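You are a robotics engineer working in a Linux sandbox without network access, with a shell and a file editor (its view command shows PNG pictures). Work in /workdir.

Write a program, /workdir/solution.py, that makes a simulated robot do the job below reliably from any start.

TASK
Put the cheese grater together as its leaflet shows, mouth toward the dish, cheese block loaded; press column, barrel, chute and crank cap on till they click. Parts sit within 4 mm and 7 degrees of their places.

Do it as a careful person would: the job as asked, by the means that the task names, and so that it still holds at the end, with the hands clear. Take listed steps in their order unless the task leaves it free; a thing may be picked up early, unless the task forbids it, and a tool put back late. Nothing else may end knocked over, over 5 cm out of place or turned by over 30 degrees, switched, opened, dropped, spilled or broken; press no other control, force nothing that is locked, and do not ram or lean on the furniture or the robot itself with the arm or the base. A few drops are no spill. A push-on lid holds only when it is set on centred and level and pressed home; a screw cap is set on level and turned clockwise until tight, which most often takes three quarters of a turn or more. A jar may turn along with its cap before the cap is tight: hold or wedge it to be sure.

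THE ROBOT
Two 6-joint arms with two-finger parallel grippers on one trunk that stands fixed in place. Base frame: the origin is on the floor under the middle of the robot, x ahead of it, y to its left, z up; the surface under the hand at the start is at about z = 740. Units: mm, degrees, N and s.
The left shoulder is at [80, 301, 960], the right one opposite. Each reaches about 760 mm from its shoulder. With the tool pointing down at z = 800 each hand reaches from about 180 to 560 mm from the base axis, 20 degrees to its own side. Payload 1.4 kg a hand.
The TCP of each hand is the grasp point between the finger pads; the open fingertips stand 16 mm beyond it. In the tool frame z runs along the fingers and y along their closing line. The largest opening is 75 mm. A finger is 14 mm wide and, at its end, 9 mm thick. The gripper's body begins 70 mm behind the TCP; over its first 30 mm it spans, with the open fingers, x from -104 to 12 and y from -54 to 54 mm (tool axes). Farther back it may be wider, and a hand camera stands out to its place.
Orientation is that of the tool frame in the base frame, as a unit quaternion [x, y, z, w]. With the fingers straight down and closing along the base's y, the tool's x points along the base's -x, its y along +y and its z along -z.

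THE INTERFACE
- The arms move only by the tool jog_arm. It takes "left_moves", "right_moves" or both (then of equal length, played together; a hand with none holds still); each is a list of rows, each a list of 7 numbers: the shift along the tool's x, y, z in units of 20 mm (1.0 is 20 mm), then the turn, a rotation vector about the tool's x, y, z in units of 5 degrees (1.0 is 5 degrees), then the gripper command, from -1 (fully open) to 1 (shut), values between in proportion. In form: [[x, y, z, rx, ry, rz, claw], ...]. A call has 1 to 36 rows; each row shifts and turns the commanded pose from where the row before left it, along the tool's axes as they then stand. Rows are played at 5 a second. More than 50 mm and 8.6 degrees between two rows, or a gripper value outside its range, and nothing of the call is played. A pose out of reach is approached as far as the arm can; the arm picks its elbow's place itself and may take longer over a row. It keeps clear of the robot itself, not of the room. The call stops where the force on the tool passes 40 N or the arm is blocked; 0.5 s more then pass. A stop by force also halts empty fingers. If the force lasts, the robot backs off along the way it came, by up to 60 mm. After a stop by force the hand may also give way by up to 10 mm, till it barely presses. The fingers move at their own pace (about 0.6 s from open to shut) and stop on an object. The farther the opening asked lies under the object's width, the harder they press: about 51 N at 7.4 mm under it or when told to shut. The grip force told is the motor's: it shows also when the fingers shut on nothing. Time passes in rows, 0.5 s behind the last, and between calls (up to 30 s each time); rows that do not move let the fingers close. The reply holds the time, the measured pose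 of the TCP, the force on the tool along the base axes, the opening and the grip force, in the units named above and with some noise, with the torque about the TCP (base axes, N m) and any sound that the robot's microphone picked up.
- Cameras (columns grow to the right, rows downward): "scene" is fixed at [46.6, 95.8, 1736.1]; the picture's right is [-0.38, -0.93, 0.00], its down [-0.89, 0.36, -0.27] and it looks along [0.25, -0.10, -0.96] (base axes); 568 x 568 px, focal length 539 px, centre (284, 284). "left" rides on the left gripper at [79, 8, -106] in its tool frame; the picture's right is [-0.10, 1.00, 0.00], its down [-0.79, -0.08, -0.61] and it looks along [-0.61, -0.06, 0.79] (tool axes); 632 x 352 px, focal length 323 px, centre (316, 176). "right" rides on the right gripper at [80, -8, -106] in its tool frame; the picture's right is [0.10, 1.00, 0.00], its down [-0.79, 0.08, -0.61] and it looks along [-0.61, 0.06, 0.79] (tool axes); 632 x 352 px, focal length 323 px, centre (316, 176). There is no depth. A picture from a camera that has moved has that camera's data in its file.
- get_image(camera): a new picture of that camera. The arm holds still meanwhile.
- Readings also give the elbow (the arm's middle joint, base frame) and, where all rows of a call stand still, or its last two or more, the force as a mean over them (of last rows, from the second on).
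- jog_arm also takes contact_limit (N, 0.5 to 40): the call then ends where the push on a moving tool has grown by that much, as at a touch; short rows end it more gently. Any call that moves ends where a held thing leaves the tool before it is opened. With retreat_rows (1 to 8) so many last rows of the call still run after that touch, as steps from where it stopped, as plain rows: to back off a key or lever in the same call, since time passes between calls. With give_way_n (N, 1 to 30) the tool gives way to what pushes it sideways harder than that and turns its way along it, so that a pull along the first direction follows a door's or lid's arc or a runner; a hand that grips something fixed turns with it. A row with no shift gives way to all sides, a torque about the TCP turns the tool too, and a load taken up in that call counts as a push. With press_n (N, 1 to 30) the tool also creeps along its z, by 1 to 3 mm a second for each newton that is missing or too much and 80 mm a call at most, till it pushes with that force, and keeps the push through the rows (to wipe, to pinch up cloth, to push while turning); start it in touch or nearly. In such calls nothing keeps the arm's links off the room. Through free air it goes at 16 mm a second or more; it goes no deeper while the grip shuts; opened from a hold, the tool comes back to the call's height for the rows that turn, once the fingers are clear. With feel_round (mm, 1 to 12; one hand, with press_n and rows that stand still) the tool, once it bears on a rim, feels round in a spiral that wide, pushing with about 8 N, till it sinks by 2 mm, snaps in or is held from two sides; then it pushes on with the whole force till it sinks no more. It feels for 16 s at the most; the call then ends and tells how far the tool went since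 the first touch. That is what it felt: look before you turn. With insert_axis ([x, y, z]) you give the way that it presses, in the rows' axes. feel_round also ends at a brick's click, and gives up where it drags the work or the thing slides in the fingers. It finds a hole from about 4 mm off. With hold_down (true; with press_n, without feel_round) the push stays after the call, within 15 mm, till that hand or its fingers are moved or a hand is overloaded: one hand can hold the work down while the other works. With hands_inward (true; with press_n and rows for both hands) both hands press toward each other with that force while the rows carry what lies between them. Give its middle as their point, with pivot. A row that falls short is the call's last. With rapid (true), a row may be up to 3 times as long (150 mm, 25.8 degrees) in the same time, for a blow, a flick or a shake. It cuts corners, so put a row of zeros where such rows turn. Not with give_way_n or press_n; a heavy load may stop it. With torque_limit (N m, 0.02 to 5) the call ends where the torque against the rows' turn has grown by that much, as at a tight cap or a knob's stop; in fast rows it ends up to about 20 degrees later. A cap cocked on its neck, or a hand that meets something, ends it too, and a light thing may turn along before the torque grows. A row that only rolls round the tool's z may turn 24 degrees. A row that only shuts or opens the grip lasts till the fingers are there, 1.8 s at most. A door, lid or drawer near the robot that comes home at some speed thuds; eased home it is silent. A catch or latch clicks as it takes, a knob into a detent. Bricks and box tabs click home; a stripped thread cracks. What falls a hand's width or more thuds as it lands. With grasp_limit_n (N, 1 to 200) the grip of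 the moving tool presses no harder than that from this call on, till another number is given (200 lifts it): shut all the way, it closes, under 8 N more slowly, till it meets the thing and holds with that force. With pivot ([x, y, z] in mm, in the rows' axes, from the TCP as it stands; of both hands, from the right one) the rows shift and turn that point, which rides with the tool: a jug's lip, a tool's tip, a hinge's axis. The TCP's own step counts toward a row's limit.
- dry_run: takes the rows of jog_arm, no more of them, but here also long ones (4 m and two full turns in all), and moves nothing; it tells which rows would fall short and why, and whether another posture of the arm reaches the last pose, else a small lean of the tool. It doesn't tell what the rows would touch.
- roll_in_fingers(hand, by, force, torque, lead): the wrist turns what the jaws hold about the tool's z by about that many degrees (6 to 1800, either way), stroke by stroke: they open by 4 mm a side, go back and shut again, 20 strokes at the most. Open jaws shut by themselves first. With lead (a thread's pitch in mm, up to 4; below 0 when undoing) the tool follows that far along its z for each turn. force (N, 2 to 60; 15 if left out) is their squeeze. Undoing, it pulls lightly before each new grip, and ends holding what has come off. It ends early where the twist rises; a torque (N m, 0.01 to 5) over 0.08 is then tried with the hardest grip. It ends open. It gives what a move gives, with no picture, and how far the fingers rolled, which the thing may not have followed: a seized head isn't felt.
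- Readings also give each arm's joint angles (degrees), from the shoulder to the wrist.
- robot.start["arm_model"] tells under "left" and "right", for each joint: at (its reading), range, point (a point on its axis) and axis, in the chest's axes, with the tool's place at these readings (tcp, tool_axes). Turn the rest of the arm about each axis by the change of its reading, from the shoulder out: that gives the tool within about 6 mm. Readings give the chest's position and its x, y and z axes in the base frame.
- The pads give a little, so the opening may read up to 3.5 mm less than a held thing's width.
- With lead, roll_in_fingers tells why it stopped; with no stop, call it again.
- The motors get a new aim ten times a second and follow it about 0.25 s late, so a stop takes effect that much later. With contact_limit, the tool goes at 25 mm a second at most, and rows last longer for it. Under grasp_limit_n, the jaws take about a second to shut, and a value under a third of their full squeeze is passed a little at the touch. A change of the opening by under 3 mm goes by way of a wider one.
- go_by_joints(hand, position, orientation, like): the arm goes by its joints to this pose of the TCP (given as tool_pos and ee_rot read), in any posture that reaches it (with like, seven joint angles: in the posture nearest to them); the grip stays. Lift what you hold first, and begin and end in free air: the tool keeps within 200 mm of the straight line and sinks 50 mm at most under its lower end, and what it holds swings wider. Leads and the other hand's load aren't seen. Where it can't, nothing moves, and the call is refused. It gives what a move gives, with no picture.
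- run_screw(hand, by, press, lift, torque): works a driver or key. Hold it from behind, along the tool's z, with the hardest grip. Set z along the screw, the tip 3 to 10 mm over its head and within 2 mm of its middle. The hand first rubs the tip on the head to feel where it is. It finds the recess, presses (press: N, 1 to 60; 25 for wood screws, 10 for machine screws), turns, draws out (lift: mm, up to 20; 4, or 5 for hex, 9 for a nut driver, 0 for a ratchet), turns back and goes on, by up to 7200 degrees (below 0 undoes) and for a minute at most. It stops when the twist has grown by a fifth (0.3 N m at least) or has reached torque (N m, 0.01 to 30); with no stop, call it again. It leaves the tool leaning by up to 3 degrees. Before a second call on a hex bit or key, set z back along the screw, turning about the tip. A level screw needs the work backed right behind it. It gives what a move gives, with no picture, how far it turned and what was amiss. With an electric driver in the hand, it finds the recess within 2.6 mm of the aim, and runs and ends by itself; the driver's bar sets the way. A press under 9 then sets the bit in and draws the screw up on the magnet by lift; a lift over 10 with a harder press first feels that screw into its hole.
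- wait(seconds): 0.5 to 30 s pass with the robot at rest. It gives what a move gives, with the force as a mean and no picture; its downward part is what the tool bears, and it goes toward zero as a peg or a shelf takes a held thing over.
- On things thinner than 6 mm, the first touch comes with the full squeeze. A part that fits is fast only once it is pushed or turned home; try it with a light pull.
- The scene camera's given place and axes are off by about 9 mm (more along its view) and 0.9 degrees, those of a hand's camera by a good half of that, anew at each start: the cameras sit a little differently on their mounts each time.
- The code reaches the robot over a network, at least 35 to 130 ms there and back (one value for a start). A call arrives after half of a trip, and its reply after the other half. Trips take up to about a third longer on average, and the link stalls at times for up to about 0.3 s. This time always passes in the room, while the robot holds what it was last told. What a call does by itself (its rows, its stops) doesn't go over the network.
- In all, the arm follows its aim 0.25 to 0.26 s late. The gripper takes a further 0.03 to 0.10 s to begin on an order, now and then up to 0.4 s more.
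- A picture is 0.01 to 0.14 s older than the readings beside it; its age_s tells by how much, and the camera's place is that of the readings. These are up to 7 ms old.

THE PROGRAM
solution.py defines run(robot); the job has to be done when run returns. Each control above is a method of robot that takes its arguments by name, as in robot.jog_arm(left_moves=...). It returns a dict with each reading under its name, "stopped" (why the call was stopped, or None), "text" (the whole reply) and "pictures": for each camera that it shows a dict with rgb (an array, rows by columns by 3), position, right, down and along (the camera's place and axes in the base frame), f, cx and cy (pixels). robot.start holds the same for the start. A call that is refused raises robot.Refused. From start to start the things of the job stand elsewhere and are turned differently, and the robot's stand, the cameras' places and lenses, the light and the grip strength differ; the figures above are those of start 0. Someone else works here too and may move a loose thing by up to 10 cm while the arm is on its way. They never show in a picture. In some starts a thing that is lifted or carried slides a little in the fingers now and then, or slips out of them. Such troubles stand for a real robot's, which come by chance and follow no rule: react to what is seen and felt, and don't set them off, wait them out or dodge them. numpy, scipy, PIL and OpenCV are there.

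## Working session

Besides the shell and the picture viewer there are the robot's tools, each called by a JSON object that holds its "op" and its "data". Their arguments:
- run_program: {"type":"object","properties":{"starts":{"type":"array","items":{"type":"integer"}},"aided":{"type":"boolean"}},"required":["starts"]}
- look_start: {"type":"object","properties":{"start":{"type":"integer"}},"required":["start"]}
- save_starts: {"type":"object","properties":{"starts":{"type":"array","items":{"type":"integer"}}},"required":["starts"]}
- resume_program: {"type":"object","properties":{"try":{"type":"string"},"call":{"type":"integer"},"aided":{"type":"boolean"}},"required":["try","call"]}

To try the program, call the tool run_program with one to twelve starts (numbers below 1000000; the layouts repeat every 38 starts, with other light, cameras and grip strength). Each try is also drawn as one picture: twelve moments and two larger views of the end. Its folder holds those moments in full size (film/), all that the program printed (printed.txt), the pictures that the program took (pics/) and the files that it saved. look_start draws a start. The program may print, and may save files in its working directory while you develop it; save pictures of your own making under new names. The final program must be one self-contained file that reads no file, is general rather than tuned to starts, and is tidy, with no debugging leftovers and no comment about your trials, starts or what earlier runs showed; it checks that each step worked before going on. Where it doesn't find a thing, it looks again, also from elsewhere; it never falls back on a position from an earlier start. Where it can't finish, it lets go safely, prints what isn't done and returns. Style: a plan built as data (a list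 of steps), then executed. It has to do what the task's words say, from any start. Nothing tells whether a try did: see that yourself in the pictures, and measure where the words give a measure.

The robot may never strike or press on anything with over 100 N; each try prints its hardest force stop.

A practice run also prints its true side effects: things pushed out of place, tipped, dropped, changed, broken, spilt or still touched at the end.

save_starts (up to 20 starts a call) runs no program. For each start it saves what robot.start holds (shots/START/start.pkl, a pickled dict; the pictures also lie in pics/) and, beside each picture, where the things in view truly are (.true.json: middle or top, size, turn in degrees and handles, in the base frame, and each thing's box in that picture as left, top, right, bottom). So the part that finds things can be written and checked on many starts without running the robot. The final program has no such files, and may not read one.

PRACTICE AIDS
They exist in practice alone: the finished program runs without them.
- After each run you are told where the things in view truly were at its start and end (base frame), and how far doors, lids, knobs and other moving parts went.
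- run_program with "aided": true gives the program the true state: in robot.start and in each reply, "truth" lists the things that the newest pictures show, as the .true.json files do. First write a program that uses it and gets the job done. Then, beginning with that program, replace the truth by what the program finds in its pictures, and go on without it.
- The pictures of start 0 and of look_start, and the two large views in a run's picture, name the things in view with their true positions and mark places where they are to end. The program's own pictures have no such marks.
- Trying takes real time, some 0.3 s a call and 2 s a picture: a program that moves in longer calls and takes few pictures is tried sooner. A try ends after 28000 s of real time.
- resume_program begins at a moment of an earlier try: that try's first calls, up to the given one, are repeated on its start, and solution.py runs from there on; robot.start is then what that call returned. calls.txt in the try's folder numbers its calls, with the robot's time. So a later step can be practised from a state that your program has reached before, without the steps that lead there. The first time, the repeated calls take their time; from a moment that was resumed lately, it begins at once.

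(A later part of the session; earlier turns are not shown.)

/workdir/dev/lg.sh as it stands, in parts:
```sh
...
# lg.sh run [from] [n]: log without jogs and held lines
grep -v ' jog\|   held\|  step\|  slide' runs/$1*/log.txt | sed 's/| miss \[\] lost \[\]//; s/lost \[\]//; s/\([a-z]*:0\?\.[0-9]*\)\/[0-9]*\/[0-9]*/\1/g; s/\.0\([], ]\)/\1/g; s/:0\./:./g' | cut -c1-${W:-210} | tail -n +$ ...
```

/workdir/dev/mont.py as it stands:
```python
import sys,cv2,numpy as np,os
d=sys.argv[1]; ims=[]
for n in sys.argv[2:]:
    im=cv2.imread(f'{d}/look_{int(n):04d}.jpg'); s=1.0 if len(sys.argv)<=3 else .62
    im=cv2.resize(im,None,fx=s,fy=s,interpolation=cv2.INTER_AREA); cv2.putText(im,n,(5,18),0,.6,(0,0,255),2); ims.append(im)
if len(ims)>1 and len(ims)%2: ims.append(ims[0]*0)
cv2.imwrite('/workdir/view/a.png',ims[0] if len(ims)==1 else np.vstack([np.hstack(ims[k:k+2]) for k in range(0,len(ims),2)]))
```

{"op": "run_program", "data": {"starts": [40,43,68], "aided": true}}

```text
start 40: the program ran to its end; ended at 712 s after 522 calls; force stops 0; side effects: none; picture: runs/021_start40/film.png
truly, at the start (base frame, mm): grater foot middle [322.0, 69.0, 758.0], turned -89.0 degrees; cheese dish middle [447.0, 172.0, 757.0], turned 105.0 degrees; grater drum middle [323.0, -100.0, 788.0], turned -157.0 degrees; grater crank middle [610.0, 143.0, 759.0], turned 114.0 degrees; cheese block middle [396.0, -97.0, 758.0], turned 136.0 degrees; cheese pusher middle [618.0, -163.0, 771.0], turned -25.0 degrees; grater column middle [535.0, -33.0, 774.0], turned 165.0 degrees; grater barrel middle [346.0, 358.0, 783.0], turned -133.0 degrees; crank cap middle [564.0, -98.0, 747.0], turned 141.0 degrees; feed chute middle [447.0, 59.0, 761.0], turned -174.0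 degrees; mill hopper middle [415.0, -280.0, 770.0], turned 0.0 degrees; cast iron pot middle [385.0, -485.0, 778.0], turned -90.0 degrees
truly, at the end (base frame, mm): grater foot middle [322.0, 69.0, 758.0], turned -89.0 degrees; cheese dish middle [320.0, 103.0, 770.0], turned 80.0 degrees; grater drum middle [322.0, 19.0, 861.0], turned -178.0 degrees; grater crank middle [610.0, 143.0, 759.0], turned 114.0 degrees; cheese block middle [396.0, -97.0, 758.0], turned 136.0 degrees; cheese pusher middle [618.0, -163.0, 771.0], turned -25.0 degrees; grater column middle [322.0, 24.0, 793.0], turned 91.0 degrees; grater barrel middle [322.0, 26.0, 857.0], turned -88.0 degrees; crank cap middle [564.0, -98.0, 747.0], turned 141.0 degrees; feed chute middle [447.0, 59.0, 761.0], turned -174.0 degrees; mill hopper middle [415.0, -280.0, 770.0], turned 0.0 degrees; cast iron pot middle [385.0, -485.0, 778.0], turned -90.0 degrees
setback: no grasp takes the crank to its place
setback: no grasp takes the crank to its place
setback: no grasp takes the crank to its place
setback: no grasp takes the crank to its place
setback: no grasp takes the crank to its place
setback: no grasp takes the crank to its place
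not done: put the crank in its place; put the cap in its place; put the chute in its place; put the cheese in its place; put the pusher in its place

start 43: the program ran to its end; ended at 1966 s after 1302 calls; force stops 0; side effects: none; picture: runs/021_start43/film.png
truly, at the start (base frame, mm): grater foot middle [309.0, 169.0, 758.0], turned 93.0 degrees; cheese dish middle [424.0, 134.0, 757.0], turned 91.0 degrees; grater drum middle [472.0, 230.0, 788.0], turned -94.0 degrees; grater crank middle [504.0, 40.0, 759.0], turned 148.0 degrees; cheese block middle [541.0, 158.0, 758.0], turned 36.0 degrees; cheese pusher middle [321.0, -54.0, 771.0], turned 10.0 degrees; grater column middle [246.0, 0.0, 774.0], turned -82.0 degrees; grater barrel middle [362.0, 342.0, 783.0], turned 36.0 degrees; crank cap middle [239.0, 322.0, 747.0], turned -61.0 degrees; feed chute middle [395.0, -37.0, 761.0], turned 141.0 degrees; mill hopper middle [365.0, -230.0, 770.0], turned 0.0 degrees
truly, at the end (base frame, mm): grater foot middle [311.0, 140.0, 758.0], turned 101.0 degrees; cheese dish middle [319.0, 105.0, 770.0], turned 11.0 degrees; grater drum middle [302.0, 188.0, 862.0], turned 10.0 degrees; cheese block middle [541.0, 158.0, 758.0], turned 36.0 degrees; cheese pusher middle [321.0, -54.0, 771.0], turned 10.0 degrees; grater column middle [302.0, 185.0, 793.0], turned 11.0 degrees; grater barrel middle [303.0, 181.0, 858.0], turned 101.0 degrees; crank cap middle [239.0, 322.0, 747.0], turned -61.0 degrees; feed chute middle [395.0, -37.0, 761.0], turned 141.0 degrees; mill hopper middle [365.0, -230.0, 770.0], turned 0.0 degrees; cast iron pot middle [335.0, -435.0, 778.0], turned -90.0 degrees; cross bar middle [530.0, -410.0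, 751.0], turned -180.0 degrees
setback: a move was stopped: stopped in row 3 (left hand): the held thing left the tool; the commanded pose is now the measured one
setback: the left hand met something
setback: the left hand met something
setback: the left hand met something
setback: the left hand met something
setback: a move was stopped: stopped in row 33 (left hand): the held thing left the tool; the commanded pose is now the measured one
setback: the crank slipped from the fingers
setback: not found: crank
setback: not found: crank
setback: not found: crank
setback: not found: crank
setback: not found: crank
setback: not found: crank
not done: find the parts; stand the foot where both hands can work; move the parts over which the grater would grow; put the dish in its place; put the column in its place; put the barrel in its place; put the drum in its place; put the crank in its place; put the cap in its place; put the chute in its place; put the cheese in its place; put the pusher in its place

start 68: the program ran to its end; ended at 335 s after 266 calls; force stops 0; side effects: none; picture: runs/021_start68/film.png
truly, at the start (base frame, mm): grater foot middle [288.0, 81.0, 758.0], turned 6.0 degrees; cheese dish middle [357.0, -55.0, 757.0], turned -119.0 degrees; grater drum middle [270.0, 331.0, 788.0], turned -103.0 degrees; grater crank middle [410.0, 318.0, 759.0], turned 16.0 degrees; cheese block middle [456.0, 121.0, 758.0], turned -9.0 degrees; cheese pusher middle [327.0, -147.0, 771.0], turned 155.0 degrees; grater column middle [271.0, 209.0, 774.0], turned -143.0 degrees; grater barrel middle [357.0, 214.0, 783.0], turned -142.0 degrees; crank cap middle [517.0, 33.0, 747.0], turned 61.0 degrees; feed chute middle [475.0, -83.0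, 761.0], turned -137.0 degrees; mill hopper middle [365.0, -280.0, 770.0], turned 0.0 degrees; cast iron pot middle [335.0, -485.0, 778.0], turned -90.0 degrees; cross bar middle [530.0, -460.0, 751.0], turned -180.0 degrees; sieve disc middle [300.0, -665.0, 751.0], turned 90.0 degrees; mill paddle middle [435.0, -670.0, 786.0], turned 120.0 degrees; mill crank middle [535.0, -641.0, 760.0], turned -90.0 degrees
truly, at the end (base frame, mm): grater foot middle [288.0, 79.0, 758.0], turned 82.0 degrees; cheese dish middle [282.0, 42.0, 770.0], turned -124.0 degrees; grater drum middle [270.0, 331.0, 788.0], turned -103.0 degrees; grater crank middle [410.0, 318.0, 759.0], turned 16.0 degrees; cheese block middle [456.0, 121.0, 758.0], turned -9.0 degrees; cheese pusher middle [327.0, -147.0, 771.0], turned 155.0 degrees; grater column middle [295.0, 124.0, 793.0], turned 171.0 degrees; grater barrel middle [359.0, 231.0, 768.0], turned -117.0 degrees; crank cap middle [517.0, 33.0, 747.0], turned 61.0 degrees; feed chute middle [475.0, -83.0, 761.0], turned -137.0 degrees; mill hopper middle [365.0, -280.0, 770.0], turned 0.0 degrees; cast iron pot middle [335.0, -485.0, 778.0], turned -90.0 degrees
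setback: no grasp takes the barrel to its place
setback: no grasp takes the barrel to its place
setback: no grasp takes the barrel to its place
setback: no grasp takes the barrel to its place
setback: no grasp takes the barrel to its place
setback: no grasp takes the barrel to its place
not done: put the barrel in its place; put the drum in its place; put the crank in its place; put the cap in its place; put the chute in its place; put the cheese in its place; put the pusher in its place
```

```bash
cd /workdir; for s in 40 43 68; do echo "=== $s"; grep -n 'SETBACK\|CHOOSE\|SEATED\|STAND\|MOVED\|PRESS [tem]' runs/021_start$s/log.txt | sed 's/truth@.*z \[[0-9., ]*\]//; s/<run_path>.Setback://; s/\.0\([], ]\)/\1/g' | cut -c1-170 | awk '!/no grasp/ || !s++' | head -60; done
```

```text
=== 40
55:[52 68s] CHOOSE dish [446.2 176.9 739.9] yaw -8 tilt 0  take 37 end 37 direct 37 stops 1 score 37
120:[92 122s] PRESS touched dish left 0.3 [-0.9 -0.4  0.2  0.4 -0.3 -0.6] F [-2.4  2.9  2.9] clicks 0 0
121:[92 122s] PRESS engaged dish left 0.3 [-0.9 -0.4  0.2  0.4 -0.3 -0.6] F [-2.4  2.9  2.9] clicks 0 0
143:[104 135s] SEATED dish True False [-0.3  1.   0.1  0.7  0.1 -0. ] 
145:[104 135s] CHOOSE column [536.8 -28.1 740. ] yaw 77 tilt 0  take 37 end 37 direct 35 stops 1 score 35
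218:[145 182s] PRESS touched column left 13 [ 0.6 -0.6 13.   0.3 -0.1  0.2] F [-2.2  2.4  0.2] clicks 0 0
236:[153 190s] PRESS engaged column left 0.3 [ 0.8 -0.3 -0.4 -0.3 -0.1 -0.1] F [ 3.2 -2.6  7.4] clicks 1 0
250:[161 198s] SEATED column True True [ 1.  -0.7  0.1 -1.3 -0.2 -0.1] 
252:[161 198s] CHOOSE barrel [345.3 364.  740. ] yaw -132 tilt 0  take 33 end 36 direct -inf stops 19 score 28
318:[201 251s] CHOOSE barrel [462.3 -32.1 740. ] yaw 119 tilt 0  take 37 end 36 direct 36 stops 1 score 36
385:[242 308s] PRESS touched barrel left 9.1 [-0.4  0.2  8.8  0.   0.2  0.1] F [ 0.5 -0.1  5. ] clicks 1 0
394:[246 312s] PRESS engaged barrel left 6 [-0.6 -0.   4.7 -0.2  0.2  0. ] F [-0.4  0.2 11.2] clicks 1 0
418:[259 326s] SEATED barrel True True [-0.6  0.4  2.2  0.2  0.7 -0.6] 
434:[269 346s] CHOOSE drum [323.3 -96.6 739.9] yaw -66 tilt 0  take 36 end 36 direct -inf stops 694 score 20
506:[315 412s] CHOOSE drum [472.9 198.3 740. ] yaw 179 tilt 0  take 37 end 36 direct -inf stops 309 score 25
587:[366 480s] CHOOSE drum [495.1 113.8 767.5] yaw -170 tilt 92  take 37 end 36 direct 24 stops 78 score 30
655:[410 541s] CHOOSE drum [423.7 204.2 766.4] yaw 34 tilt 91  take 37 end 36 direct 36 stops 1 score 36
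724:[451 595s] PRESS touched drum left 57.8 [  0.2   1.3 -57.4  -0.2   0.9   0.1] F [0.8 5.1 0.7] clicks 2 0
773:[475 621s] PRESS engaged drum left 8.6 [-2.4 -2.9 -8.5  0.1  0.4 -0.9] F [ 1.9  1.7 -0.9] clicks 2 0
834:[511 658s] MOVED drum 486 [322, 30, 861] -178 -> 511 [322, 19, 861] -178 tilt 91
835:[511 658s] SEATED drum True False [ 0.5 -0.3 -1.2 -0.5  0.9  0. ] 
851:[521 677s] CHOOSE crank [609.3 150.  740. ] yaw 115 tilt 0  take 32 end 34 direct -inf stops 901 score -inf
852:[521 677s] CHOOSE crank [609.3 150.  740. ] yaw 115 tilt 0  take 32 end 34 direct -inf stops 901 score -inf
853:[521 677s] CHOOSE crank [609.3 150.  740. ] yaw 115 tilt 0  take 32 end 34 direct -inf stops 901 score -inf
854:[521 677s] CHOOSE crank [609.3 150.  740. ] yaw 115 tilt 0  take 32 end 34 direct -inf stops 901 score -inf
855:[521 677s] CHOOSE crank [609.3 150.  740. ] yaw 115 tilt 0  take 32 end 34 direct -inf stops 901 score -inf
856:[521 677s] SETBACK fetch < fit < attempt ::  no grasp takes the crank to its place
858:[521 677s] CHOOSE crank [609.3 150.  740. ] yaw 115 tilt 0  take 32 end 34 direct -inf stops 901 score -inf
859:[521 677s] CHOOSE crank [609.3 150.  740. ] yaw 115 tilt 0  take 32 end 34 direct -inf stops 901 score -inf
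860:[521 677s] CHOOSE crank [609.3 150.  740. ] yaw 115 tilt 0  take 32 end 34 direct -inf stops 901 score -inf
861:[521 677s] CHOOSE crank [609.3 150.  740. ] yaw 115 tilt 0  take 32 end 34 direct -inf stops 901 score -inf
862:[521 677s] CHOOSE crank [609.3 150.  740. ] yaw 115 tilt 0  take 32 end 34 direct -inf stops 901 score -inf
865:[521 677s] CHOOSE crank [609.3 150.  740. ] yaw 115 tilt 0  take 32 end 34 direct -inf stops 901 score -inf
866:[521 677s] CHOOSE crank [609.3 150.  740. ] yaw 115 tilt 0  take 32 end 34 direct -inf stops 901 score -inf
867:[521 677s] CHOOSE crank [609.3 150.  740. ] yaw 115 tilt 0  take 32 end 34 direct -inf stops 901 score -inf
868:[521 677s] CHOOSE crank [609.3 150.  740. ] yaw 115 tilt 0  take 32 end 34 direct -inf stops 901 score -inf
869:[521 677s] CHOOSE crank [609.3 150.  740. ] yaw 115 tilt 0  take 32 end 34 direct -inf stops 901 score -inf
872:[521 677s] CHOOSE crank [609.3 150.  740. ] yaw 115 tilt 0  take 32 end 34 direct -inf stops 901 score -inf
873:[521 677s] CHOOSE crank [609.3 150.  740. ] yaw 115 tilt 0  take 32 end 34 direct -inf stops 901 score -inf
874:[521 677s] CHOOSE crank [609.3 150.  740. ] yaw 115 tilt 0  take 32 end 34 direct -inf stops 901 score -inf
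875:[521 677s] CHOOSE crank [609.3 150.  740. ] yaw 115 tilt 0  take 32 end 34 direct -inf stops 901 score -inf
876:[521 677s] CHOOSE crank [609.3 150.  740. ] yaw 115 tilt 0  take 32 end 34 direct -inf stops 901 score -inf
879:[521 677s] CHOOSE crank [609.3 150.  740. ] yaw 115 tilt 0  take 32 end 34 direct -inf stops 901 score -inf
880:[521 677s] CHOOSE crank [609.3 150.  740. ] yaw 115 tilt 0  take 32 end 34 direct -inf stops 901 score -inf
881:[521 677s] CHOOSE crank [609.3 150.  740. ] yaw 115 tilt 0  take 32 end 34 direct -inf stops 901 score -inf
882:[521 677s] CHOOSE crank [609.3 150.  740. ] yaw 115 tilt 0  take 32 end 34 direct -inf stops 901 score -inf
883:[521 677s] CHOOSE crank [609.3 150.  740. ] yaw 115 tilt 0  take 32 end 34 direct -inf stops 901 score -inf
886:[521 677s] CHOOSE crank [609.3 150.  740. ] yaw 115 tilt 0  take 32 end 34 direct -inf stops 901 score -inf
887:[521 677s] CHOOSE crank [609.3 150.  740. ] yaw 115 tilt 0  take 32 end 34 direct -inf stops 901 score -inf
888:[521 677s] CHOOSE crank [609.3 150.  740. ] yaw 115 tilt 0  take 32 end 34 direct -inf stops 901 score -inf
889:[521 677s] CHOOSE crank [609.3 150.  740. ] yaw 115 tilt 0  take 32 end 34 direct -inf stops 901 score -inf
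890:[521 677s] CHOOSE crank [609.3 150.  740. ] yaw 115 tilt 0  take 32 end 34 direct -inf stops 901 score -inf
=== 43
48:[45 55s] STAND [312.2 173.1 740.1] yaw 93 tilt 0 -> [320. 140. 740.] yaw 102 tilt 0 [] 
98:[80 95s] CHOOSE dish [428.4 138.2 739.9] yaw 2 tilt 0  take 37 end 37 direct 37 stops 1 score 37
178:[127 155s] PRESS touched dish left 0.7 [-0.6  2.4  0.7  0.9  0.2 -0.2] F [ 0.8 -0.1  0.6] clicks 0 0
185:[130 158s] PRESS engaged dish left 0.9 [-0.5  2.3  0.9 -0.1  0.3  0. ] F [ 0.9 -2.1 -0.5] clicks 0 0
208:[143 172s] SEATED dish True False [-0.2  1.6  0.1  0.1 -0.2  0. ] 
210:[143 172s] CHOOSE column [250.4   3.  739.9] yaw 9 tilt 0  take 34 end 37 direct 34 stops 1 score 34
275:[182 223s] PRESS touched column left 13.2 [-0.2 -0.6 13.2  0.4  0.3  0.7] F [-3.9  1.2  0.2] clicks 0 0
297:[192 233s] PRESS engaged column left 0 [-0.   0.5  0.   0.  -0.2  0.1] F [1.6 0.5 1.3] clicks 1 0
310:[199 240s] SEATED column True True [ 0.   0.1  0.4 -0.4  0.2  0.5] 
312:[199 240s] CHOOSE barrel [365.4 346.3 740. ] yaw 36 tilt 0  take 37 end 37 direct 14 stops 19 score 30
368:[234 286s] CHOOSE barrel [441.8 141.  740. ] yaw 60 tilt 0  take 37 end 37 direct 37 stops 1 score 37
418:[263 323s] PRESS touched barrel left 8.5 [-0.8 -0.4  8.2  0.   0.4  0.5] F [ 0.9 -0.1  4.4] clicks 1 0
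423:[265 325s] PRESS engaged barrel left 5.5 [-1.  -0.3  4.4 -0.   0.1  0.3] F [ 1.3 -2.7  9.9] clicks 1 0
449:[278 338s] SEATED barrel True True [-0.1 -1.5  1.2 -0.9 -0.   0.5] 
465:[288 355s] CHOOSE drum [476.1 234.7 740. ] yaw 176 tilt 0  take 37 end 37 direct -inf stops 78 score 27
542:[336 422s] CHOOSE drum [437.2  93.6 767.3] yaw -174 tilt 92  take 37 end 37 direct 33 stops 1 score 34
616:[380 477s] PRESS touched drum left 53.2 [ -1.4  -0.1 -52.9  -0.5  -0.3  -0.4] F [-3.5 -5.1 -0.3] clicks 2 0
643:[393 490s] PRESS engaged drum left 7.9 [-2.   0.3 -7.9  0.1  0.  -0.2] F [-2.3 -2.7  0.5] clicks 2 0
692:[422 522s] MOVED drum 404 [303, 178, 861] 11 -> 422 [301, 189, 861] 11 tilt 92
693:[422 522s] SEATED drum True False [0.1 0.5 0.  0.2 0.7 0.1] 
709:[432 542s] CHOOSE crank [508.3  44.9 740. ] yaw 148 tilt 0  take 33 end 34 direct -inf stops 109 score 20
712:[433 546s] SETBACK jog < set_gap < seize < pick < fetch < fit ::  a move was stopped: stopped in row 3 (left hand): the held thing left the tool; the commanded pose i
714:[433 546s] CHOOSE crank [508.3  44.9 740. ] yaw 148 tilt 0  take 33 end 34 direct -inf stops 109 score 20
772:[468 590s] CHOOSE crank [437.1 153.  740. ] yaw -101 tilt 0  take 34 end 34 direct 25 stops 1 score 26
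799:[485 609s] SETBACK step_to < line_up < seize < pick < fetch < fit ::  the left hand met something
807:[488 612s] CHOOSE crank [437. 153. 740.] yaw -100 tilt 0  take 34 end 34 direct 25 stops 1 score 26
839:[507 630s] SETBACK step_to < line_up < seize < pick < fetch < fit ::  the left hand met something
847:[510 634s] CHOOSE crank [437. 153. 740.] yaw -100 tilt 0  take 34 end 34 direct 25 stops 1 score 26
874:[527 651s] SETBACK step_to < line_up < seize < pick < fetch < fit ::  the left hand met something
882:[530 654s] CHOOSE crank [437. 153. 740.] yaw -100 tilt 0  take 34 end 34 direct 25 stops 1 score 26
909:[548 672s] SETBACK step_to < line_up < seize < pick < fetch < fit ::  the left hand met something
931:[558 683s] CHOOSE crank [437. 153. 740.] yaw -100 tilt 0  take 34 end 34 direct 25 stops 1 score 25
977:[584 715s] SETBACK jog < follow < travel < go < hover < fit ::  a move was stopped: stopped in row 33 (left hand): the held thing left the tool; the commanded pose is
1042:[616 753s] SETBACK sees_held < put_away < recover < attempt ::  the crank slipped from the fingers
1160:[731 968s] SETBACK find_parts < attempt ::  not found: crank
1276:[845 1176s] SETBACK find_parts < attempt ::  not found: crank
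1392:[959 1373s] SETBACK find_parts < attempt ::  not found: crank
1508:[1073 1567s] SETBACK find_parts < attempt ::  not found: crank
1624:[1187 1766s] SETBACK find_parts < attempt ::  not found: crank
1740:[1301 1962s] SETBACK find_parts < attempt ::  not found: crank
=== 68
51:[48 66s] STAND [277.8  83.6 740.1] yaw 7 tilt 0 -> [280.  80. 740.] yaw 90 tilt 0 [] 
114:[96 124s] CHOOSE dish [345.8 -52.9 739.9] yaw -5 tilt 0  take 37 end 37 direct 37 stops 1 score 37
174:[131 162s] PRESS touched dish left 1.1 [-1.  -0.3  1.1 -0.1  0.3  0.2] F [-0.8  2.3  1.8] clicks 0 0
181:[134 165s] PRESS engaged dish left 1.3 [-1.5 -0.8 -0.1  0.   0.3  0.1] F [-1.5  5.1 11.6] clicks 0 0
197:[143 174s] SEATED dish True False [-0.5 -0.   0.9  0.   0.1  0. ] 
199:[143 174s] CHOOSE column [258.8 211.4 739.9] yaw 37 tilt 0  take 18 end 37 direct 18 stops 1 score 20
219:[156 193s] MOVED barrel 148 [357, 214, 783] -142 -> 156 [353, 219, 785] -142 tilt 9
249:[172 209s] MOVED barrel 156 [353, 219, 785] -142 -> 172 [359, 231, 768] -117 tilt 74
298:[197 235s] PRESS touched column left 12.6 [ 0.1  0.4 12.6 -0.  -0.1 -0.3] F [0.2 1.3 0.2] clicks 0 0
326:[210 248s] PRESS engaged column left 0.8 [ 0.3  0.3  0.3 -0.1 -0.  -0.4] F [3.1 4.  5.8] clicks 1 0
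339:[217 255s] SEATED column True True [ 0.3 -0.3  0.2 -1.  -0.1 -0.8] 
390:[265 331s] CHOOSE barrel [303.3 255.5 786.3] yaw -116 tilt 112  take -inf end 37 direct -inf stops 1 score -inf
391:[265 331s] CHOOSE barrel [303.3 255.5 786.3] yaw -116 tilt 112  take -inf end 37 direct -inf stops 1 score -inf
392:[265 331s] CHOOSE barrel [303.3 255.5 786.3] yaw -116 tilt 112  take -inf end 37 direct -inf stops 1 score -inf
393:[265 331s] CHOOSE barrel [303.3 255.5 786.3] yaw -116 tilt 112  take -inf end 37 direct -inf stops 1 score -inf
394:[265 331s] CHOOSE barrel [303.3 255.5 786.3] yaw -116 tilt 112  take -inf end 37 direct -inf stops 1 score -inf
395:[265 331s] SETBACK fetch < fit < attempt ::  no grasp takes the barrel to its place
397:[265 331s] CHOOSE barrel [303.3 255.5 786.3] yaw -116 tilt 112  take -inf end 37 direct -inf stops 1 score -inf
398:[265 331s] CHOOSE barrel [303.3 255.5 786.3] yaw -116 tilt 112  take -inf end 37 direct -inf stops 1 score -inf
399:[265 331s] CHOOSE barrel [303.3 255.5 786.3] yaw -116 tilt 112  take -inf end 37 direct -inf stops 1 score -inf
400:[265 331s] CHOOSE barrel [303.3 255.5 786.3] yaw -116 tilt 112  take -inf end 37 direct -inf stops 1 score -inf
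401:[265 331s] CHOOSE barrel [303.3 255.5 786.3] yaw -116 tilt 112  take -inf end 37 direct -inf stops 1 score -inf
404:[265 331s] CHOOSE barrel [303.3 255.5 786.3] yaw -116 tilt 112  take -inf end 37 direct -inf stops 1 score -inf
405:[265 331s] CHOOSE barrel [303.3 255.5 786.3] yaw -116 tilt 112  take -inf end 37 direct -inf stops 1 score -inf
406:[265 331s] CHOOSE barrel [303.3 255.5 786.3] yaw -116 tilt 112  take -inf end 37 direct -inf stops 1 score -inf
407:[265 331s] CHOOSE barrel [303.3 255.5 786.3] yaw -116 tilt 112  take -inf end 37 direct -inf stops 1 score -inf
408:[265 331s] CHOOSE barrel [303.3 255.5 786.3] yaw -116 tilt 112  take -inf end 37 direct -inf stops 1 score -inf
411:[265 331s] CHOOSE barrel [303.3 255.5 786.3] yaw -116 tilt 112  take -inf end 37 direct -inf stops 1 score -inf
412:[265 331s] CHOOSE barrel [303.3 255.5 786.3] yaw -116 tilt 112  take -inf end 37 direct -inf stops 1 score -inf
413:[265 331s] CHOOSE barrel [303.3 255.5 786.3] yaw -116 tilt 112  take -inf end 37 direct -inf stops 1 score -inf
414:[265 331s] CHOOSE barrel [303.3 255.5 786.3] yaw -116 tilt 112  take -inf end 37 direct -inf stops 1 score -inf
415:[265 331s] CHOOSE barrel [303.3 255.5 786.3] yaw -116 tilt 112  take -inf end 37 direct -inf stops 1 score -inf
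418:[265 331s] CHOOSE barrel [303.3 255.5 786.3] yaw -116 tilt 112  take -inf end 37 direct -inf stops 1 score -inf
419:[265 331s] CHOOSE barrel [303.3 255.5 786.3] yaw -116 tilt 112  take -inf end 37 direct -inf stops 1 score -inf
420:[265 331s] CHOOSE barrel [303.3 255.5 786.3] yaw -116 tilt 112  take -inf end 37 direct -inf stops 1 score -inf
421:[265 331s] CHOOSE barrel [303.3 255.5 786.3] yaw -116 tilt 112  take -inf end 37 direct -inf stops 1 score -inf
422:[265 331s] CHOOSE barrel [303.3 255.5 786.3] yaw -116 tilt 112  take -inf end 37 direct -inf stops 1 score -inf
425:[265 331s] CHOOSE barrel [303.3 255.5 786.3] yaw -116 tilt 112  take -inf end 37 direct -inf stops 1 score -inf
426:[265 331s] CHOOSE barrel [303.3 255.5 786.3] yaw -116 tilt 112  take -inf end 37 direct -inf stops 1 score -inf
427:[265 331s] CHOOSE barrel [303.3 255.5 786.3] yaw -116 tilt 112  take -inf end 37 direct -inf stops 1 score -inf
428:[265 331s] CHOOSE barrel [303.3 255.5 786.3] yaw -116 tilt 112  take -inf end 37 direct -inf stops 1 score -inf
429:[265 331s] CHOOSE barrel [303.3 255.5 786.3] yaw -116 tilt 112  take -inf end 37 direct -inf stops 1 score -inf
```

```bash
cd /workdir && cat > dev/sm.sh <<'EOF'
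#!/bin/bash
# sm.sh RUNDIR [pattern]: compact, de-duplicated summary
grep "${2:-SETBACK\|CHOOSE\|SEATED\|STAND\|MOVED\|PRESS [m]\|CRASH}" runs/$1/log.txt | sed 's/truth@.*z \[[0-9., ]*\]//; s/<run_path>.Setback://; s/\.0\([], ]\)/\1/g; s/ tilt 0//; s/  */ /g; s/ [0-9]*s\]/]/' | cut -c1-${W:-150} | awk '{k=$0; sub(/^\[[0-9]*\]/,"",k); if(!s[k]++) print}'
EOF
chmod +x dev/sm.sh; sed -n 199,222p runs/021_start68/log.txt | cut -c1-170 | grep -v '  step'; rm -f view/a.png; ls runs/021_start68/look_01[45]* runs/021_start68/look_02[2-6]* | xargs -n1 basename | tr '\n' ' '; python dev/mont.py runs/021_start68 148 156 172 265
```

```text
[143 174s] CHOOSE column [258.8 211.4 739.9] yaw 37 tilt 0 truth@143 [271.0, 209.0, 774.0] yaw -143.0 tilt 0 z [740.0, 809.0] take 18 end 37 direct 18 stops 1 score 20
[144 178s]  jog l 14 sum [  89.9  127.8 -314.6  -38.1  -12.5  -54.2] at [ 238.3  303.7 1074.8] F [ 0.1 -0.9 -1.2] gap 23.7  
[145 179s]  jog r 3 sum [0. 0. 0. 0. 0. 0.] at [ 241.9 -296.8 1077.1] F [-0.4 -0.3 -2.1] gap 47.4  
[146 185s]  jog r 24 sum [-340.2  170.   443.9  -54.5   -1.9 -115.8] at [273.5 189.6 828.3] F [-0.8 -1.   1. ] gap 47.4  
[147 186s]  jog r 1 sum [0. 0. 0. 0. 0. 0.] at [273.6 189.8 828.3] F [-1.2 -0.2  1.2] gap 47.4  
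[148 186s] LOOK r barrel:0.77/236/8 column:0.79/205/11 drum:0.70/95/2 foot:0.98/43/1 | miss [] lost []
[149 187s]  jog r 2 sum [ 0.   0.1 10.8 -0.2 -0.2 -0.5] at [273.6 193.9 816.9] F [-4.3 -6.7 -0.9] gap 47.4  
[150 188s]  jog r 2 sum [ 1.7  3.  12.6 -0.6 -0.2  1.3] at [269.2 195.4 806. ] F [-1.5 -1.8  0.8] gap 47.4  
[151 189s]  jog r 2 sum [-1.8 -1.5 10.7  0.  -0.5 -0.4] at [263.8 204.4 800.5] F [-4.6 -6.7  2.7] gap 47.5  
[152 190s]  jog r 2 sum [ 4.7 -0.4 -1.4  0.4  1.   0.2] at [263.9 206.2 800. ] F [2.  5.2 5.9] gap 47.3  
[153 191s]  jog r 2 sum [ 5.9  4.3 -1.8 -0.6  1.6  0.7] at [264.7 204.7 800.1] F [1.4 5.7 4.4] gap 47.3  
[154 192s]  jog r 2 sum [ 4.2  1.6  0.5 -0.3  1.1  0.4] at [265.5 202.9 799.7] F [1.6 5.7 8.3] gap 47.3  
[155 193s]  jog r 1 sum [0. 0. 0. 0. 0. 0.] at [265.5 202.9 799.6] F [1.  5.3 8.5] gap 47.3  
[156 193s] LOOK r column:0.75/206/10 drum:0.58/77/2 foot:0.98/45/1 | miss [] lost [] barrel(s0.20 n191 u2 c1.00 v0.53)
[156 193s] MOVED barrel 148 [357.0, 214.0, 783.0] -142.0 -> 156 [353.0, 219.0, 785.0] -142.0 tilt 9
[157 194s]  jog r 2 sum [ 0.6  0.4  6.4 -0.2  0.3  0.2] at [261.1 207.3 798.6] F [-4.6 -2.8 10.2] gap 47.5  
[158 195s]  jog r 2 sum [3.2 0.6 9.7 0.  0.1 0.3] at [261.4 196.3 779.7] F [-0.3 -0.3  1.2] gap 47.8  
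look_0143.jpg look_0148.jpg look_0156.jpg look_0221.jpg look_0224.jpg look_0227.jpg look_0230.jpg look_0234.jpg look_0237.jpg look_0240.jpg look_0243.jpg look_0247.jpg look_0250.jpg look_0253.jpg look_0256.jpg look_0259.jpg look_0262.jpg look_0265.jpg 
```

View /workdir/view/a.png

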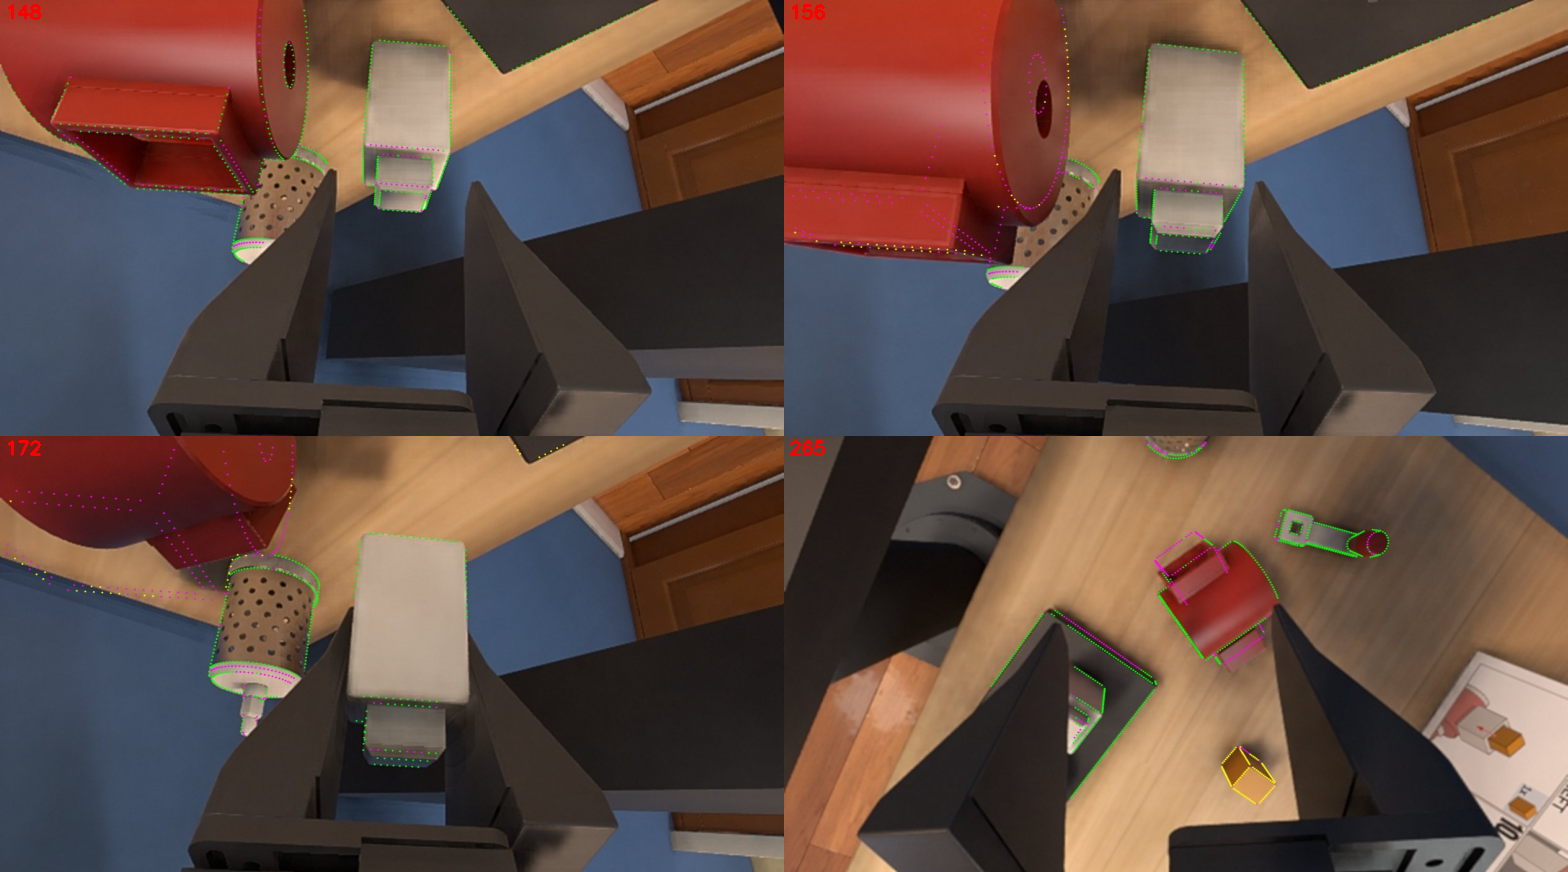

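```bash
cd /workdir && sed -n '772,800p;931,985p' runs/021_start43/log.txt | grep -v '  step' | sed 's/| miss.*lost//; s/  */ /g' | cut -c1-150; ls runs/021_start43/look_0[45][6-9]* | xargs -n1 basename | tr '\n' ' '
```

```text
[468 590s] CHOOSE crank [437.1 153. 740. ] yaw -101 tilt 0 truth@468 [433.0, 148.0, 759.0] yaw -101.0 tilt 0 z [740.0, 778.0] take 34 end 34 direct 25
[469 594s] jog l 14 sum [-52.4 3.3 -11.9 2.4 62.8 5.3] at [450.7 217. 807.2] F [-0.7 -0.7 1.8] gap 36.1 
[470 595s] jog l 1 sum [0. 0. 0. 0. 0. 0.] at [450.6 216.9 807.2] F [-1. -1.6 1. ] gap 36.1 
[471 595s] LOOK l foot:0.82/147/2 crank:0.78/156/2 cheese:0.81/117/1 column:0.88/76/2 []
[472 596s] jog l 2 sum [-1.5 -0.4 13.1 -0.1 -0. -0.8] at [447.4 210.2 797.5] F [-0.3 1.2 1.5] gap 36.1 
[473 598s] jog l 2 sum [-2.6 -0.3 12.5 0.1 0.1 0.2] at [445.3 204.8 784.6] F [-0.7 0.9 1.5] gap 36.1 
[474 598s] jog l 2 sum [-1.2 -0.4 12.2 0. 0.1 -0. ] at [443. 197.3 773.7] F [0. 0.5 1.9] gap 36.1 
[475 600s] jog l 2 sum [ 0.5 -0. -3.6 -0.2 0.1 0.7] at [446.5 198.7 776.8] F [-3.9 -0.9 1.9] gap 36.1 
[476 600s] jog l 1 sum [0. 0. 0. 0. 0. 0.] at [446.1 198.4 777. ] F [0.4 0.1 1. ] gap 36.1 
[477 600s] LOOK l foot:0.79/136/1 crank:0.80/158/1 cheese:0.80/117/1 column:0.90/58/1 []
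[478 602s] jog l 2 sum [-0.5 -2.9 7.6 0.7 -0.1 -0.2] at [446.6 194.3 771.8] F [-1. -0.3 1.7] gap 36.1 
[479 603s] jog l 2 sum [-0.8 1.3 6.4 -0.1 -0.1 -0.2] at [444.7 191.7 767.5] F [-0.1 0.6 1.9] gap 36.1 
[480 604s] jog l 2 sum [-0.7 0.2 6.9 -0.1 -0.1 -0.3] at [442.7 188. 762.8] F [-0.7 0.5 3.5] gap 36.1 
[481 605s] jog l 2 sum [-2.6 1.1 7.5 -0.5 -0.9 -0.3] at [442.9 185.2 762.2] F [0. 5.3 9.5] gap 36.1 
[482 606s] jog l 2 sum [-3. -0. 4.1 -0.5 -1.2 0.4] at [443.3 184.3 761.3] F [-5. 8.3 16.8] gap 35.7 
[483 607s] jog l 2 sum [ 2.5 0.7 -2.4 -0.1 1. -0.3] at [443.4 184.1 762.1] F [ 1.9 8.6 13.1] gap 35.8 
[484 608s] jog l 2 sum [ 2.4 0.5 -2. -0. 0.8 -0.2] at [443.3 184.1 762.3] F [-4.3 6.6 12.5] gap 35.8 
[485 609s] jog l 2 sum [ 1.3 -0. -1. -0.1 0.5 -0.1] at [443. 184.2 762.5] F [-3.1 6.5 10.7] gap 35.9 
[485 609s] SETBACK step_to < line_up < seize < pick < fetch < fit :: <run_path>.Setback: the left hand met something
[486 610s] jog l 3 sum [ 0.5 2.2 -20.1 -0.4 -1. 0.4] at [442.1 192.6 768.6] F [-0.3 -0.9 -2.6] gap 36.2 
[558 683s] CHOOSE crank [437. 153. 740.] yaw -100 tilt 0 truth@538 [433.0, 148.0, 759.0] yaw -101.0 tilt 0 z [740.0, 778.0] take 34 end 34 direct 25 s
[559 684s] jog l 2 sum [ 0.7 -2.7 2.6 0.4 0.2 0.4] at [447.3 218.2 802.6] F [-1.8 0. -0.2] gap 36.3 
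[560 685s] jog l 1 sum [0. 0. 0. 0. 0. 0.] at [447.4 218.1 802.5] F [-2.5 -0.3 -0.2] gap 36.3 
[561 685s] LOOK l foot:0.82/143/1 crank:0.77/145/0 cheese:0.80/117/1 column:0.87/73/0 []
[562 687s] jog l 2 sum [-0.5 -0.5 11.5 0. 0.1 -0.4] at [445.5 212.5 795. ] F [ 1.5 0.3 -0.9] gap 36.3 
[563 688s] jog l 2 sum [-1. -1. 13. 0.1 0.4 -0.1] at [447.2 207.2 784.1] F [0. 0.1 1.9] gap 36.3 
[564 689s] jog l 2 sum [ 0.8 0.1 12.4 0.1 0.6 -0.2] at [443.3 200.6 773. ] F [-4.5 0.3 1.8] gap 36.3 
[565 690s] jog l 2 sum [ 2.7 -3.1 -2.3 0.5 0.1 0.3] at [445.8 198.5 774.6] F [-1.6 0.7 -0.2] gap 36.3 
[566 691s] jog l 1 sum [0. 0. 0. 0. 0. 0.] at [445.9 198.4 774.6] F [-1.2 0.8 -0.3] gap 36.3 
[567 691s] LOOK l foot:0.79/133/1 crank:0.80/156/1 cheese:0.79/117/0 column:0.92/55/1 []
[568 692s] jog l 2 sum [-0.6 0.8 9.7 -0.3 0.1 -0.2] at [446.2 192.5 769.9] F [0.7 0.3 2.6] gap 36.3 
[569 693s] jog l 2 sum [-1.3 0.2 8.3 0.1 0.1 -0. ] at [444.9 188.5 762.7] F [-0.6 1. 1.7] gap 36.3 
[570 694s] jog l 2 sum [-0.1 1.1 8.2 -0.2 0. -0.2] at [444.5 183.1 762.1] F [0.2 5.4 8.4] gap 36.3 
[571 695s] jog l 2 sum [-4.3 2. 3.1 -0.6 -1.5 0.2] at [443.8 182.5 761.8] F [ 4.4 8. 12.8] gap 35.7 
[572 696s] jog l 2 sum [-3.7 4.1 2. -1.4 -1.3 0.4] at [443.2 182.4 760.9] F [-1.8 6.3 14.7] gap 35.9 
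[573 697s] jog l 2 sum [-4.3 0.9 1.4 -0.4 -1.3 0.4] at [443.2 182.6 760.7] F [-2.7 4.5 15.4] gap 35.9 
[574 698s] jog l 2 sum [-4. 0.9 1.4 -0.4 -1.2 0.1] at [443. 182.5 760.2] F [-1.6 5.5 17.5] gap 35.9 
[575 699s] jog l 2 sum [-3.1 -0.9 -0.5 0.7 -1. 0.5] at [443.3 183.5 760.2] F [ 3.5 4.8 17.4] gap 35.9 
[576 700s] jog l 2 sum [-3.8 1.7 3.3 -0.3 -0.7 -0.1] at [441.9 183.5 759.1] F [ 4.3 4.3 19.8] gap 35.9 
[577 701s] jog l 2 sum [-2.6 -0.6 0.6 -0. -0.6 0.1] at [443.1 183.4 759.1] F [-1. 3.3 22.1] gap 35.9 
[578 702s] jog l 2 sum [-2.8 0.6 0.7 -0. -0.6 0. ] at [441.2 183.8 758.9] F [ 6.2 4.7 21.9] gap 35.9 
[579 704s] jog l 3 sum [0. 0. 0. 0. 0. 0.] at [440.7 183.7 759. ] F [ 3.6 4.4 21.7] gap 20.7 {'grasp_limit_n': 200} 
[580 705s] jog l 4 sum [ 16.3 5.1 -18.8 -0.9 0.3 -0.4] at [436.5 187.4 762.7] F [ 0.2 -1.1 2.7] gap 20.6 
[581 706s] jog l 4 sum [ 26.6 -4.2 -32.2 1.4 4.6 -0.7] at [439.1 191.4 790.3] F [ 0.2 0.2 -3.6] gap 20.6 
[582 707s] jog l 1 sum [0. 0. 0. 0. 0. 0.] at [439. 191.4 790.5] F [-0.1 -0.5 -2.6] gap 20.6 
[583 707s] LOOK l foot:0.76/180/3 cheese:0.80/117/2 crank:0.70/115/6 column:0.88/92/1 dish:0.63/27/0 []
[583 707s] held [ 11. -0.6 36.7 -170. 0.3 -58.9]
[584 715s] jog l 33 sum [ 258.5 -129. -216.7 67.6 -15.9 157.8] at [289.9 287.8 871.6] F [ 0. 1.7 -1.5] gap 0.2 stopped in row 33 (left hand): the held
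[584 715s] text: heard: thud | stopped in row 33 (left hand): the held thing left the tool; the commanded pose is now the measured one
[584 715s] SETBACK jog < follow < travel < go < hover < fit :: <run_path>.Setback: a move was stopped: stopped in row 33 (left hand): the held thing l
[585 716s] jog l 2 sum [ 0. 0. 0. 0. -0. -0.] at [289.7 287.2 872.1] F [ 0.2 2. -1.5] gap 0.2 
[585 716s] jog r 2 sum [-0.6 -0.3 0. 0. 0. 0.1] at [ 258.7 -297.5 1069.6] F [0. 1. 1.5] gap 46.6 
[586 717s] jog l 2 sum [-0.6 -0.2 0.1 0. 0. -0.9] at [288.8 286.6 872.1] F [-1.8 -0.7 -0.6] gap 0.2 
[586 717s] jog r 2 sum [-0.4 -1.2 -0. 0.1 -0. 0.3] at [ 259.7 -297.6 1070.1] F [-1.4 0.5 -2.4] gap 46.6 
[587 718s] jog l 2 sum [-0.7 -0.6 0.6 0.2 0. -1.2] at [289.3 286.3 873.3] F [0.8 2.4 0.1] gap 0.2 
[587 718s] jog r 2 sum [-1.1 -0.5 0. 0.1 -0. 0.1] at [ 260.5 -298.5 1070.4] F [-0.6 -1. -0.2] gap 46.6 
[588 719s] jog l 2 sum [-0.9 0.3 -0.5 -0.1 0. -1.4] at [289.6 286.2 874. ] F [-1. -0.5 -1.3] gap 0.2 
[588 719s] jog r 2 sum [-0.9 -0.7 -0. 0.1 -0. 0.2] at [ 261.7 -299.1 1071.6] F [-1.2 0.4 -2. ] gap 46.6 
look_0468.jpg look_0471.jpg look_0477.jpg look_0491.jpg look_0496.jpg look_0561.jpg look_0567.jpg look_0583.jpg 
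```

```bash
cd /workdir && for f in runs/020_start1 runs/020_start30 runs/021_start43 runs/019_start0; do grep -A12 -B1 "grasp_limit_n" $f/log.txt | grep -A12 -B0 "gap \(19\|2[0-2]\)\.. {" | grep "grasp_limit\|held" | sed 's/sum \[[^]]*\]//; s/  */ /g' | cut -c1-120; done; rm -f view/a.png; python dev/mont.py runs/021_start43 567 583
```

```text
[616 771s] jog r 3 at [523.5 -1.3 757.8] F [-2. -0.5 2.5] gap 21.4 {'grasp_limit_n': 200} 
[620 774s] held [ 19.5 0.5 32.6 -173. -1.5 -48.5]
[623 782s] held [ 18.8 0.3 32.6 -172.7 -1.5 -49.1]
[692 862s] jog r 3 at [439.1 3.9 759.8] F [-6.5 -2.8 2.5] gap 19.4 {'grasp_limit_n': 200} 
[696 865s] held [ -4.3 0.3 20.1 69.1 134.6 17.7]
[699 873s] held [ -4.2 0.4 19.7 68.9 134.2 17.8]
[60 95s] jog l 3 at [323.9 89.4 777. ] F [ 2.9 -6.3 5.6] gap 21.8 {'grasp_limit_n': 200} 
[473 637s] jog l 3 at [372.9 316.9 757.8] F [-3.5 -0.1 1.2] gap 21.2 {'grasp_limit_n': 200} 
[477 640s] held [-26.4 -0.5 18.5 -0.3 179.3 1.2]
[480 647s] held [-26.4 -0.5 18.5 -0.3 179.3 1.2]
[61 74s] jog l 3 at [310.4 218. 776.4] F [ 3.9 -2. 0.4] gap 22.0 {'grasp_limit_n': 200} 
[447 566s] jog l 3 at [526.5 34.1 757.8] F [-6.3 3.5 1. ] gap 21.1 {'grasp_limit_n': 200} 
[451 569s] held [ 26.8 0.4 7.7 176.1 0.1 -36.8]
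[454 575s] held [ 27.5 0.4 6.9 175.8 0.1 -37. ]
[579 704s] jog l 3 at [440.7 183.7 759. ] F [ 3.6 4.4 21.7] gap 20.7 {'grasp_limit_n': 200} 
[583 707s] held [ 11. -0.6 36.7 -170. 0.3 -58.9]
[584 715s] jog l 33 at [289.9 287.8 871.6] F [ 0. 1.7 -1.5] gap 0.2 stopped in row 33 (left hand): the held thing left t
[584 715s] text: heard: thud | stopped in row 33 (left hand): the held thing left the tool; the commanded pose is now th
[584 715s] SETBACK jog < follow < travel < go < hover < fit :: <run_path>.Setback: a move was stopped: stopped in row 33
[490 617s] jog l 3 at [400.4 349.1 758.9] F [ 1.4 -0.5 2. ] gap 19.7 {'grasp_limit_n': 200} 
[494 620s] held [ -0.9 -0. 18.6 50.7 156.5 7.5]
[497 625s] held [ -0.3 -0. 17.3 50.5 156.1 7.7]
[526 660s] jog r 3 at [405.3 51.5 759.1] F [-0.6 -1.2 3.7] gap 19.0 {'grasp_limit_n': 200} 
[530 663s] held [ -4.8 -0. 19. 156.7 50.4 43.3]
[533 671s] held [ -4.7 -0. 18.6 156.7 50.3 43.4]
[665 823s] jog l 3 at [ 305.3 -154. 778.7] F [ 1.1 -1.7 -0.8] gap 22.5 {'grasp_limit_n': 15} 
[669 826s] held [ 15.2 0.2 34.9 173.9 0.4 -46.1]
[672 831s] held [ 15.2 0.2 35.2 173.6 0.2 -47. ]
```

View /workdir/view/a.png

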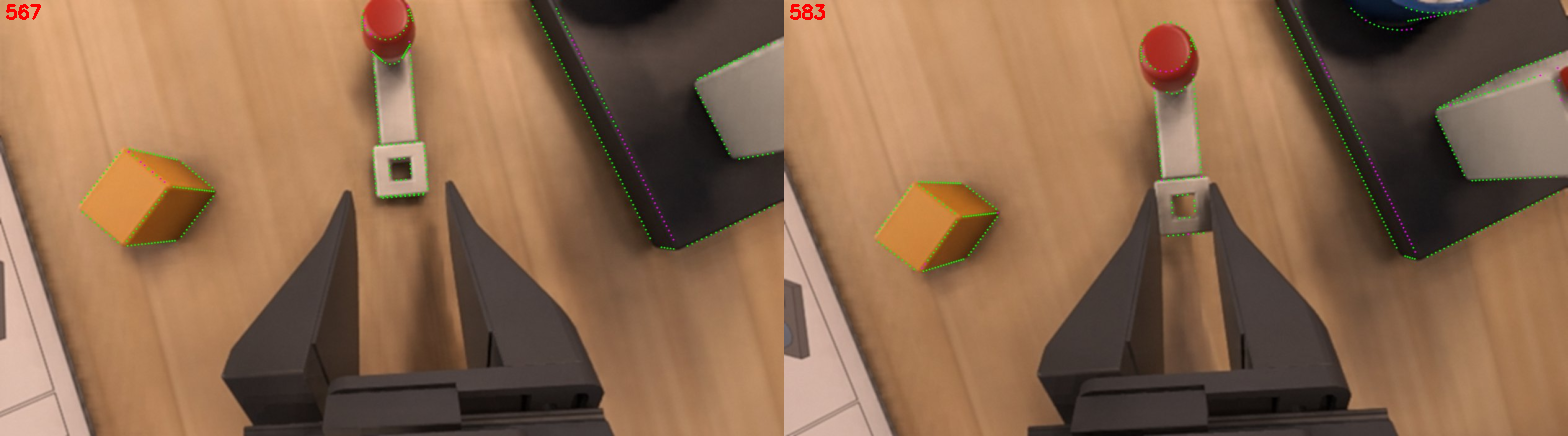

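```bash
cd /workdir && for s in 40 43 68; do grep -A4 "   held" runs/021_start$s/log.txt | grep "LOOK" | head -0; awk '/LOOK/{h=$4; n=$1; getline x; if(x ~ /held/){last=h} else if(last!="" && h!=last){print n,h; last=""} else last=""}' runs/021_start$s/log.txt | tr '\n' ' '; echo; done
```

```text
[79 r [229 l [433 r 
[106 r [167 r [364 l 
```

```bash
cd /workdir && rm -f view/a.png /tmp/m/*; cp runs/021_start40/look_0079.jpg runs/021_start40/look_0229.jpg runs/021_start40/look_0433.jpg runs/021_start43/look_0167.jpg /tmp/m/ && python dev/mont.py /tmp/m 79 229 433 167
```

```text
(no output)
```

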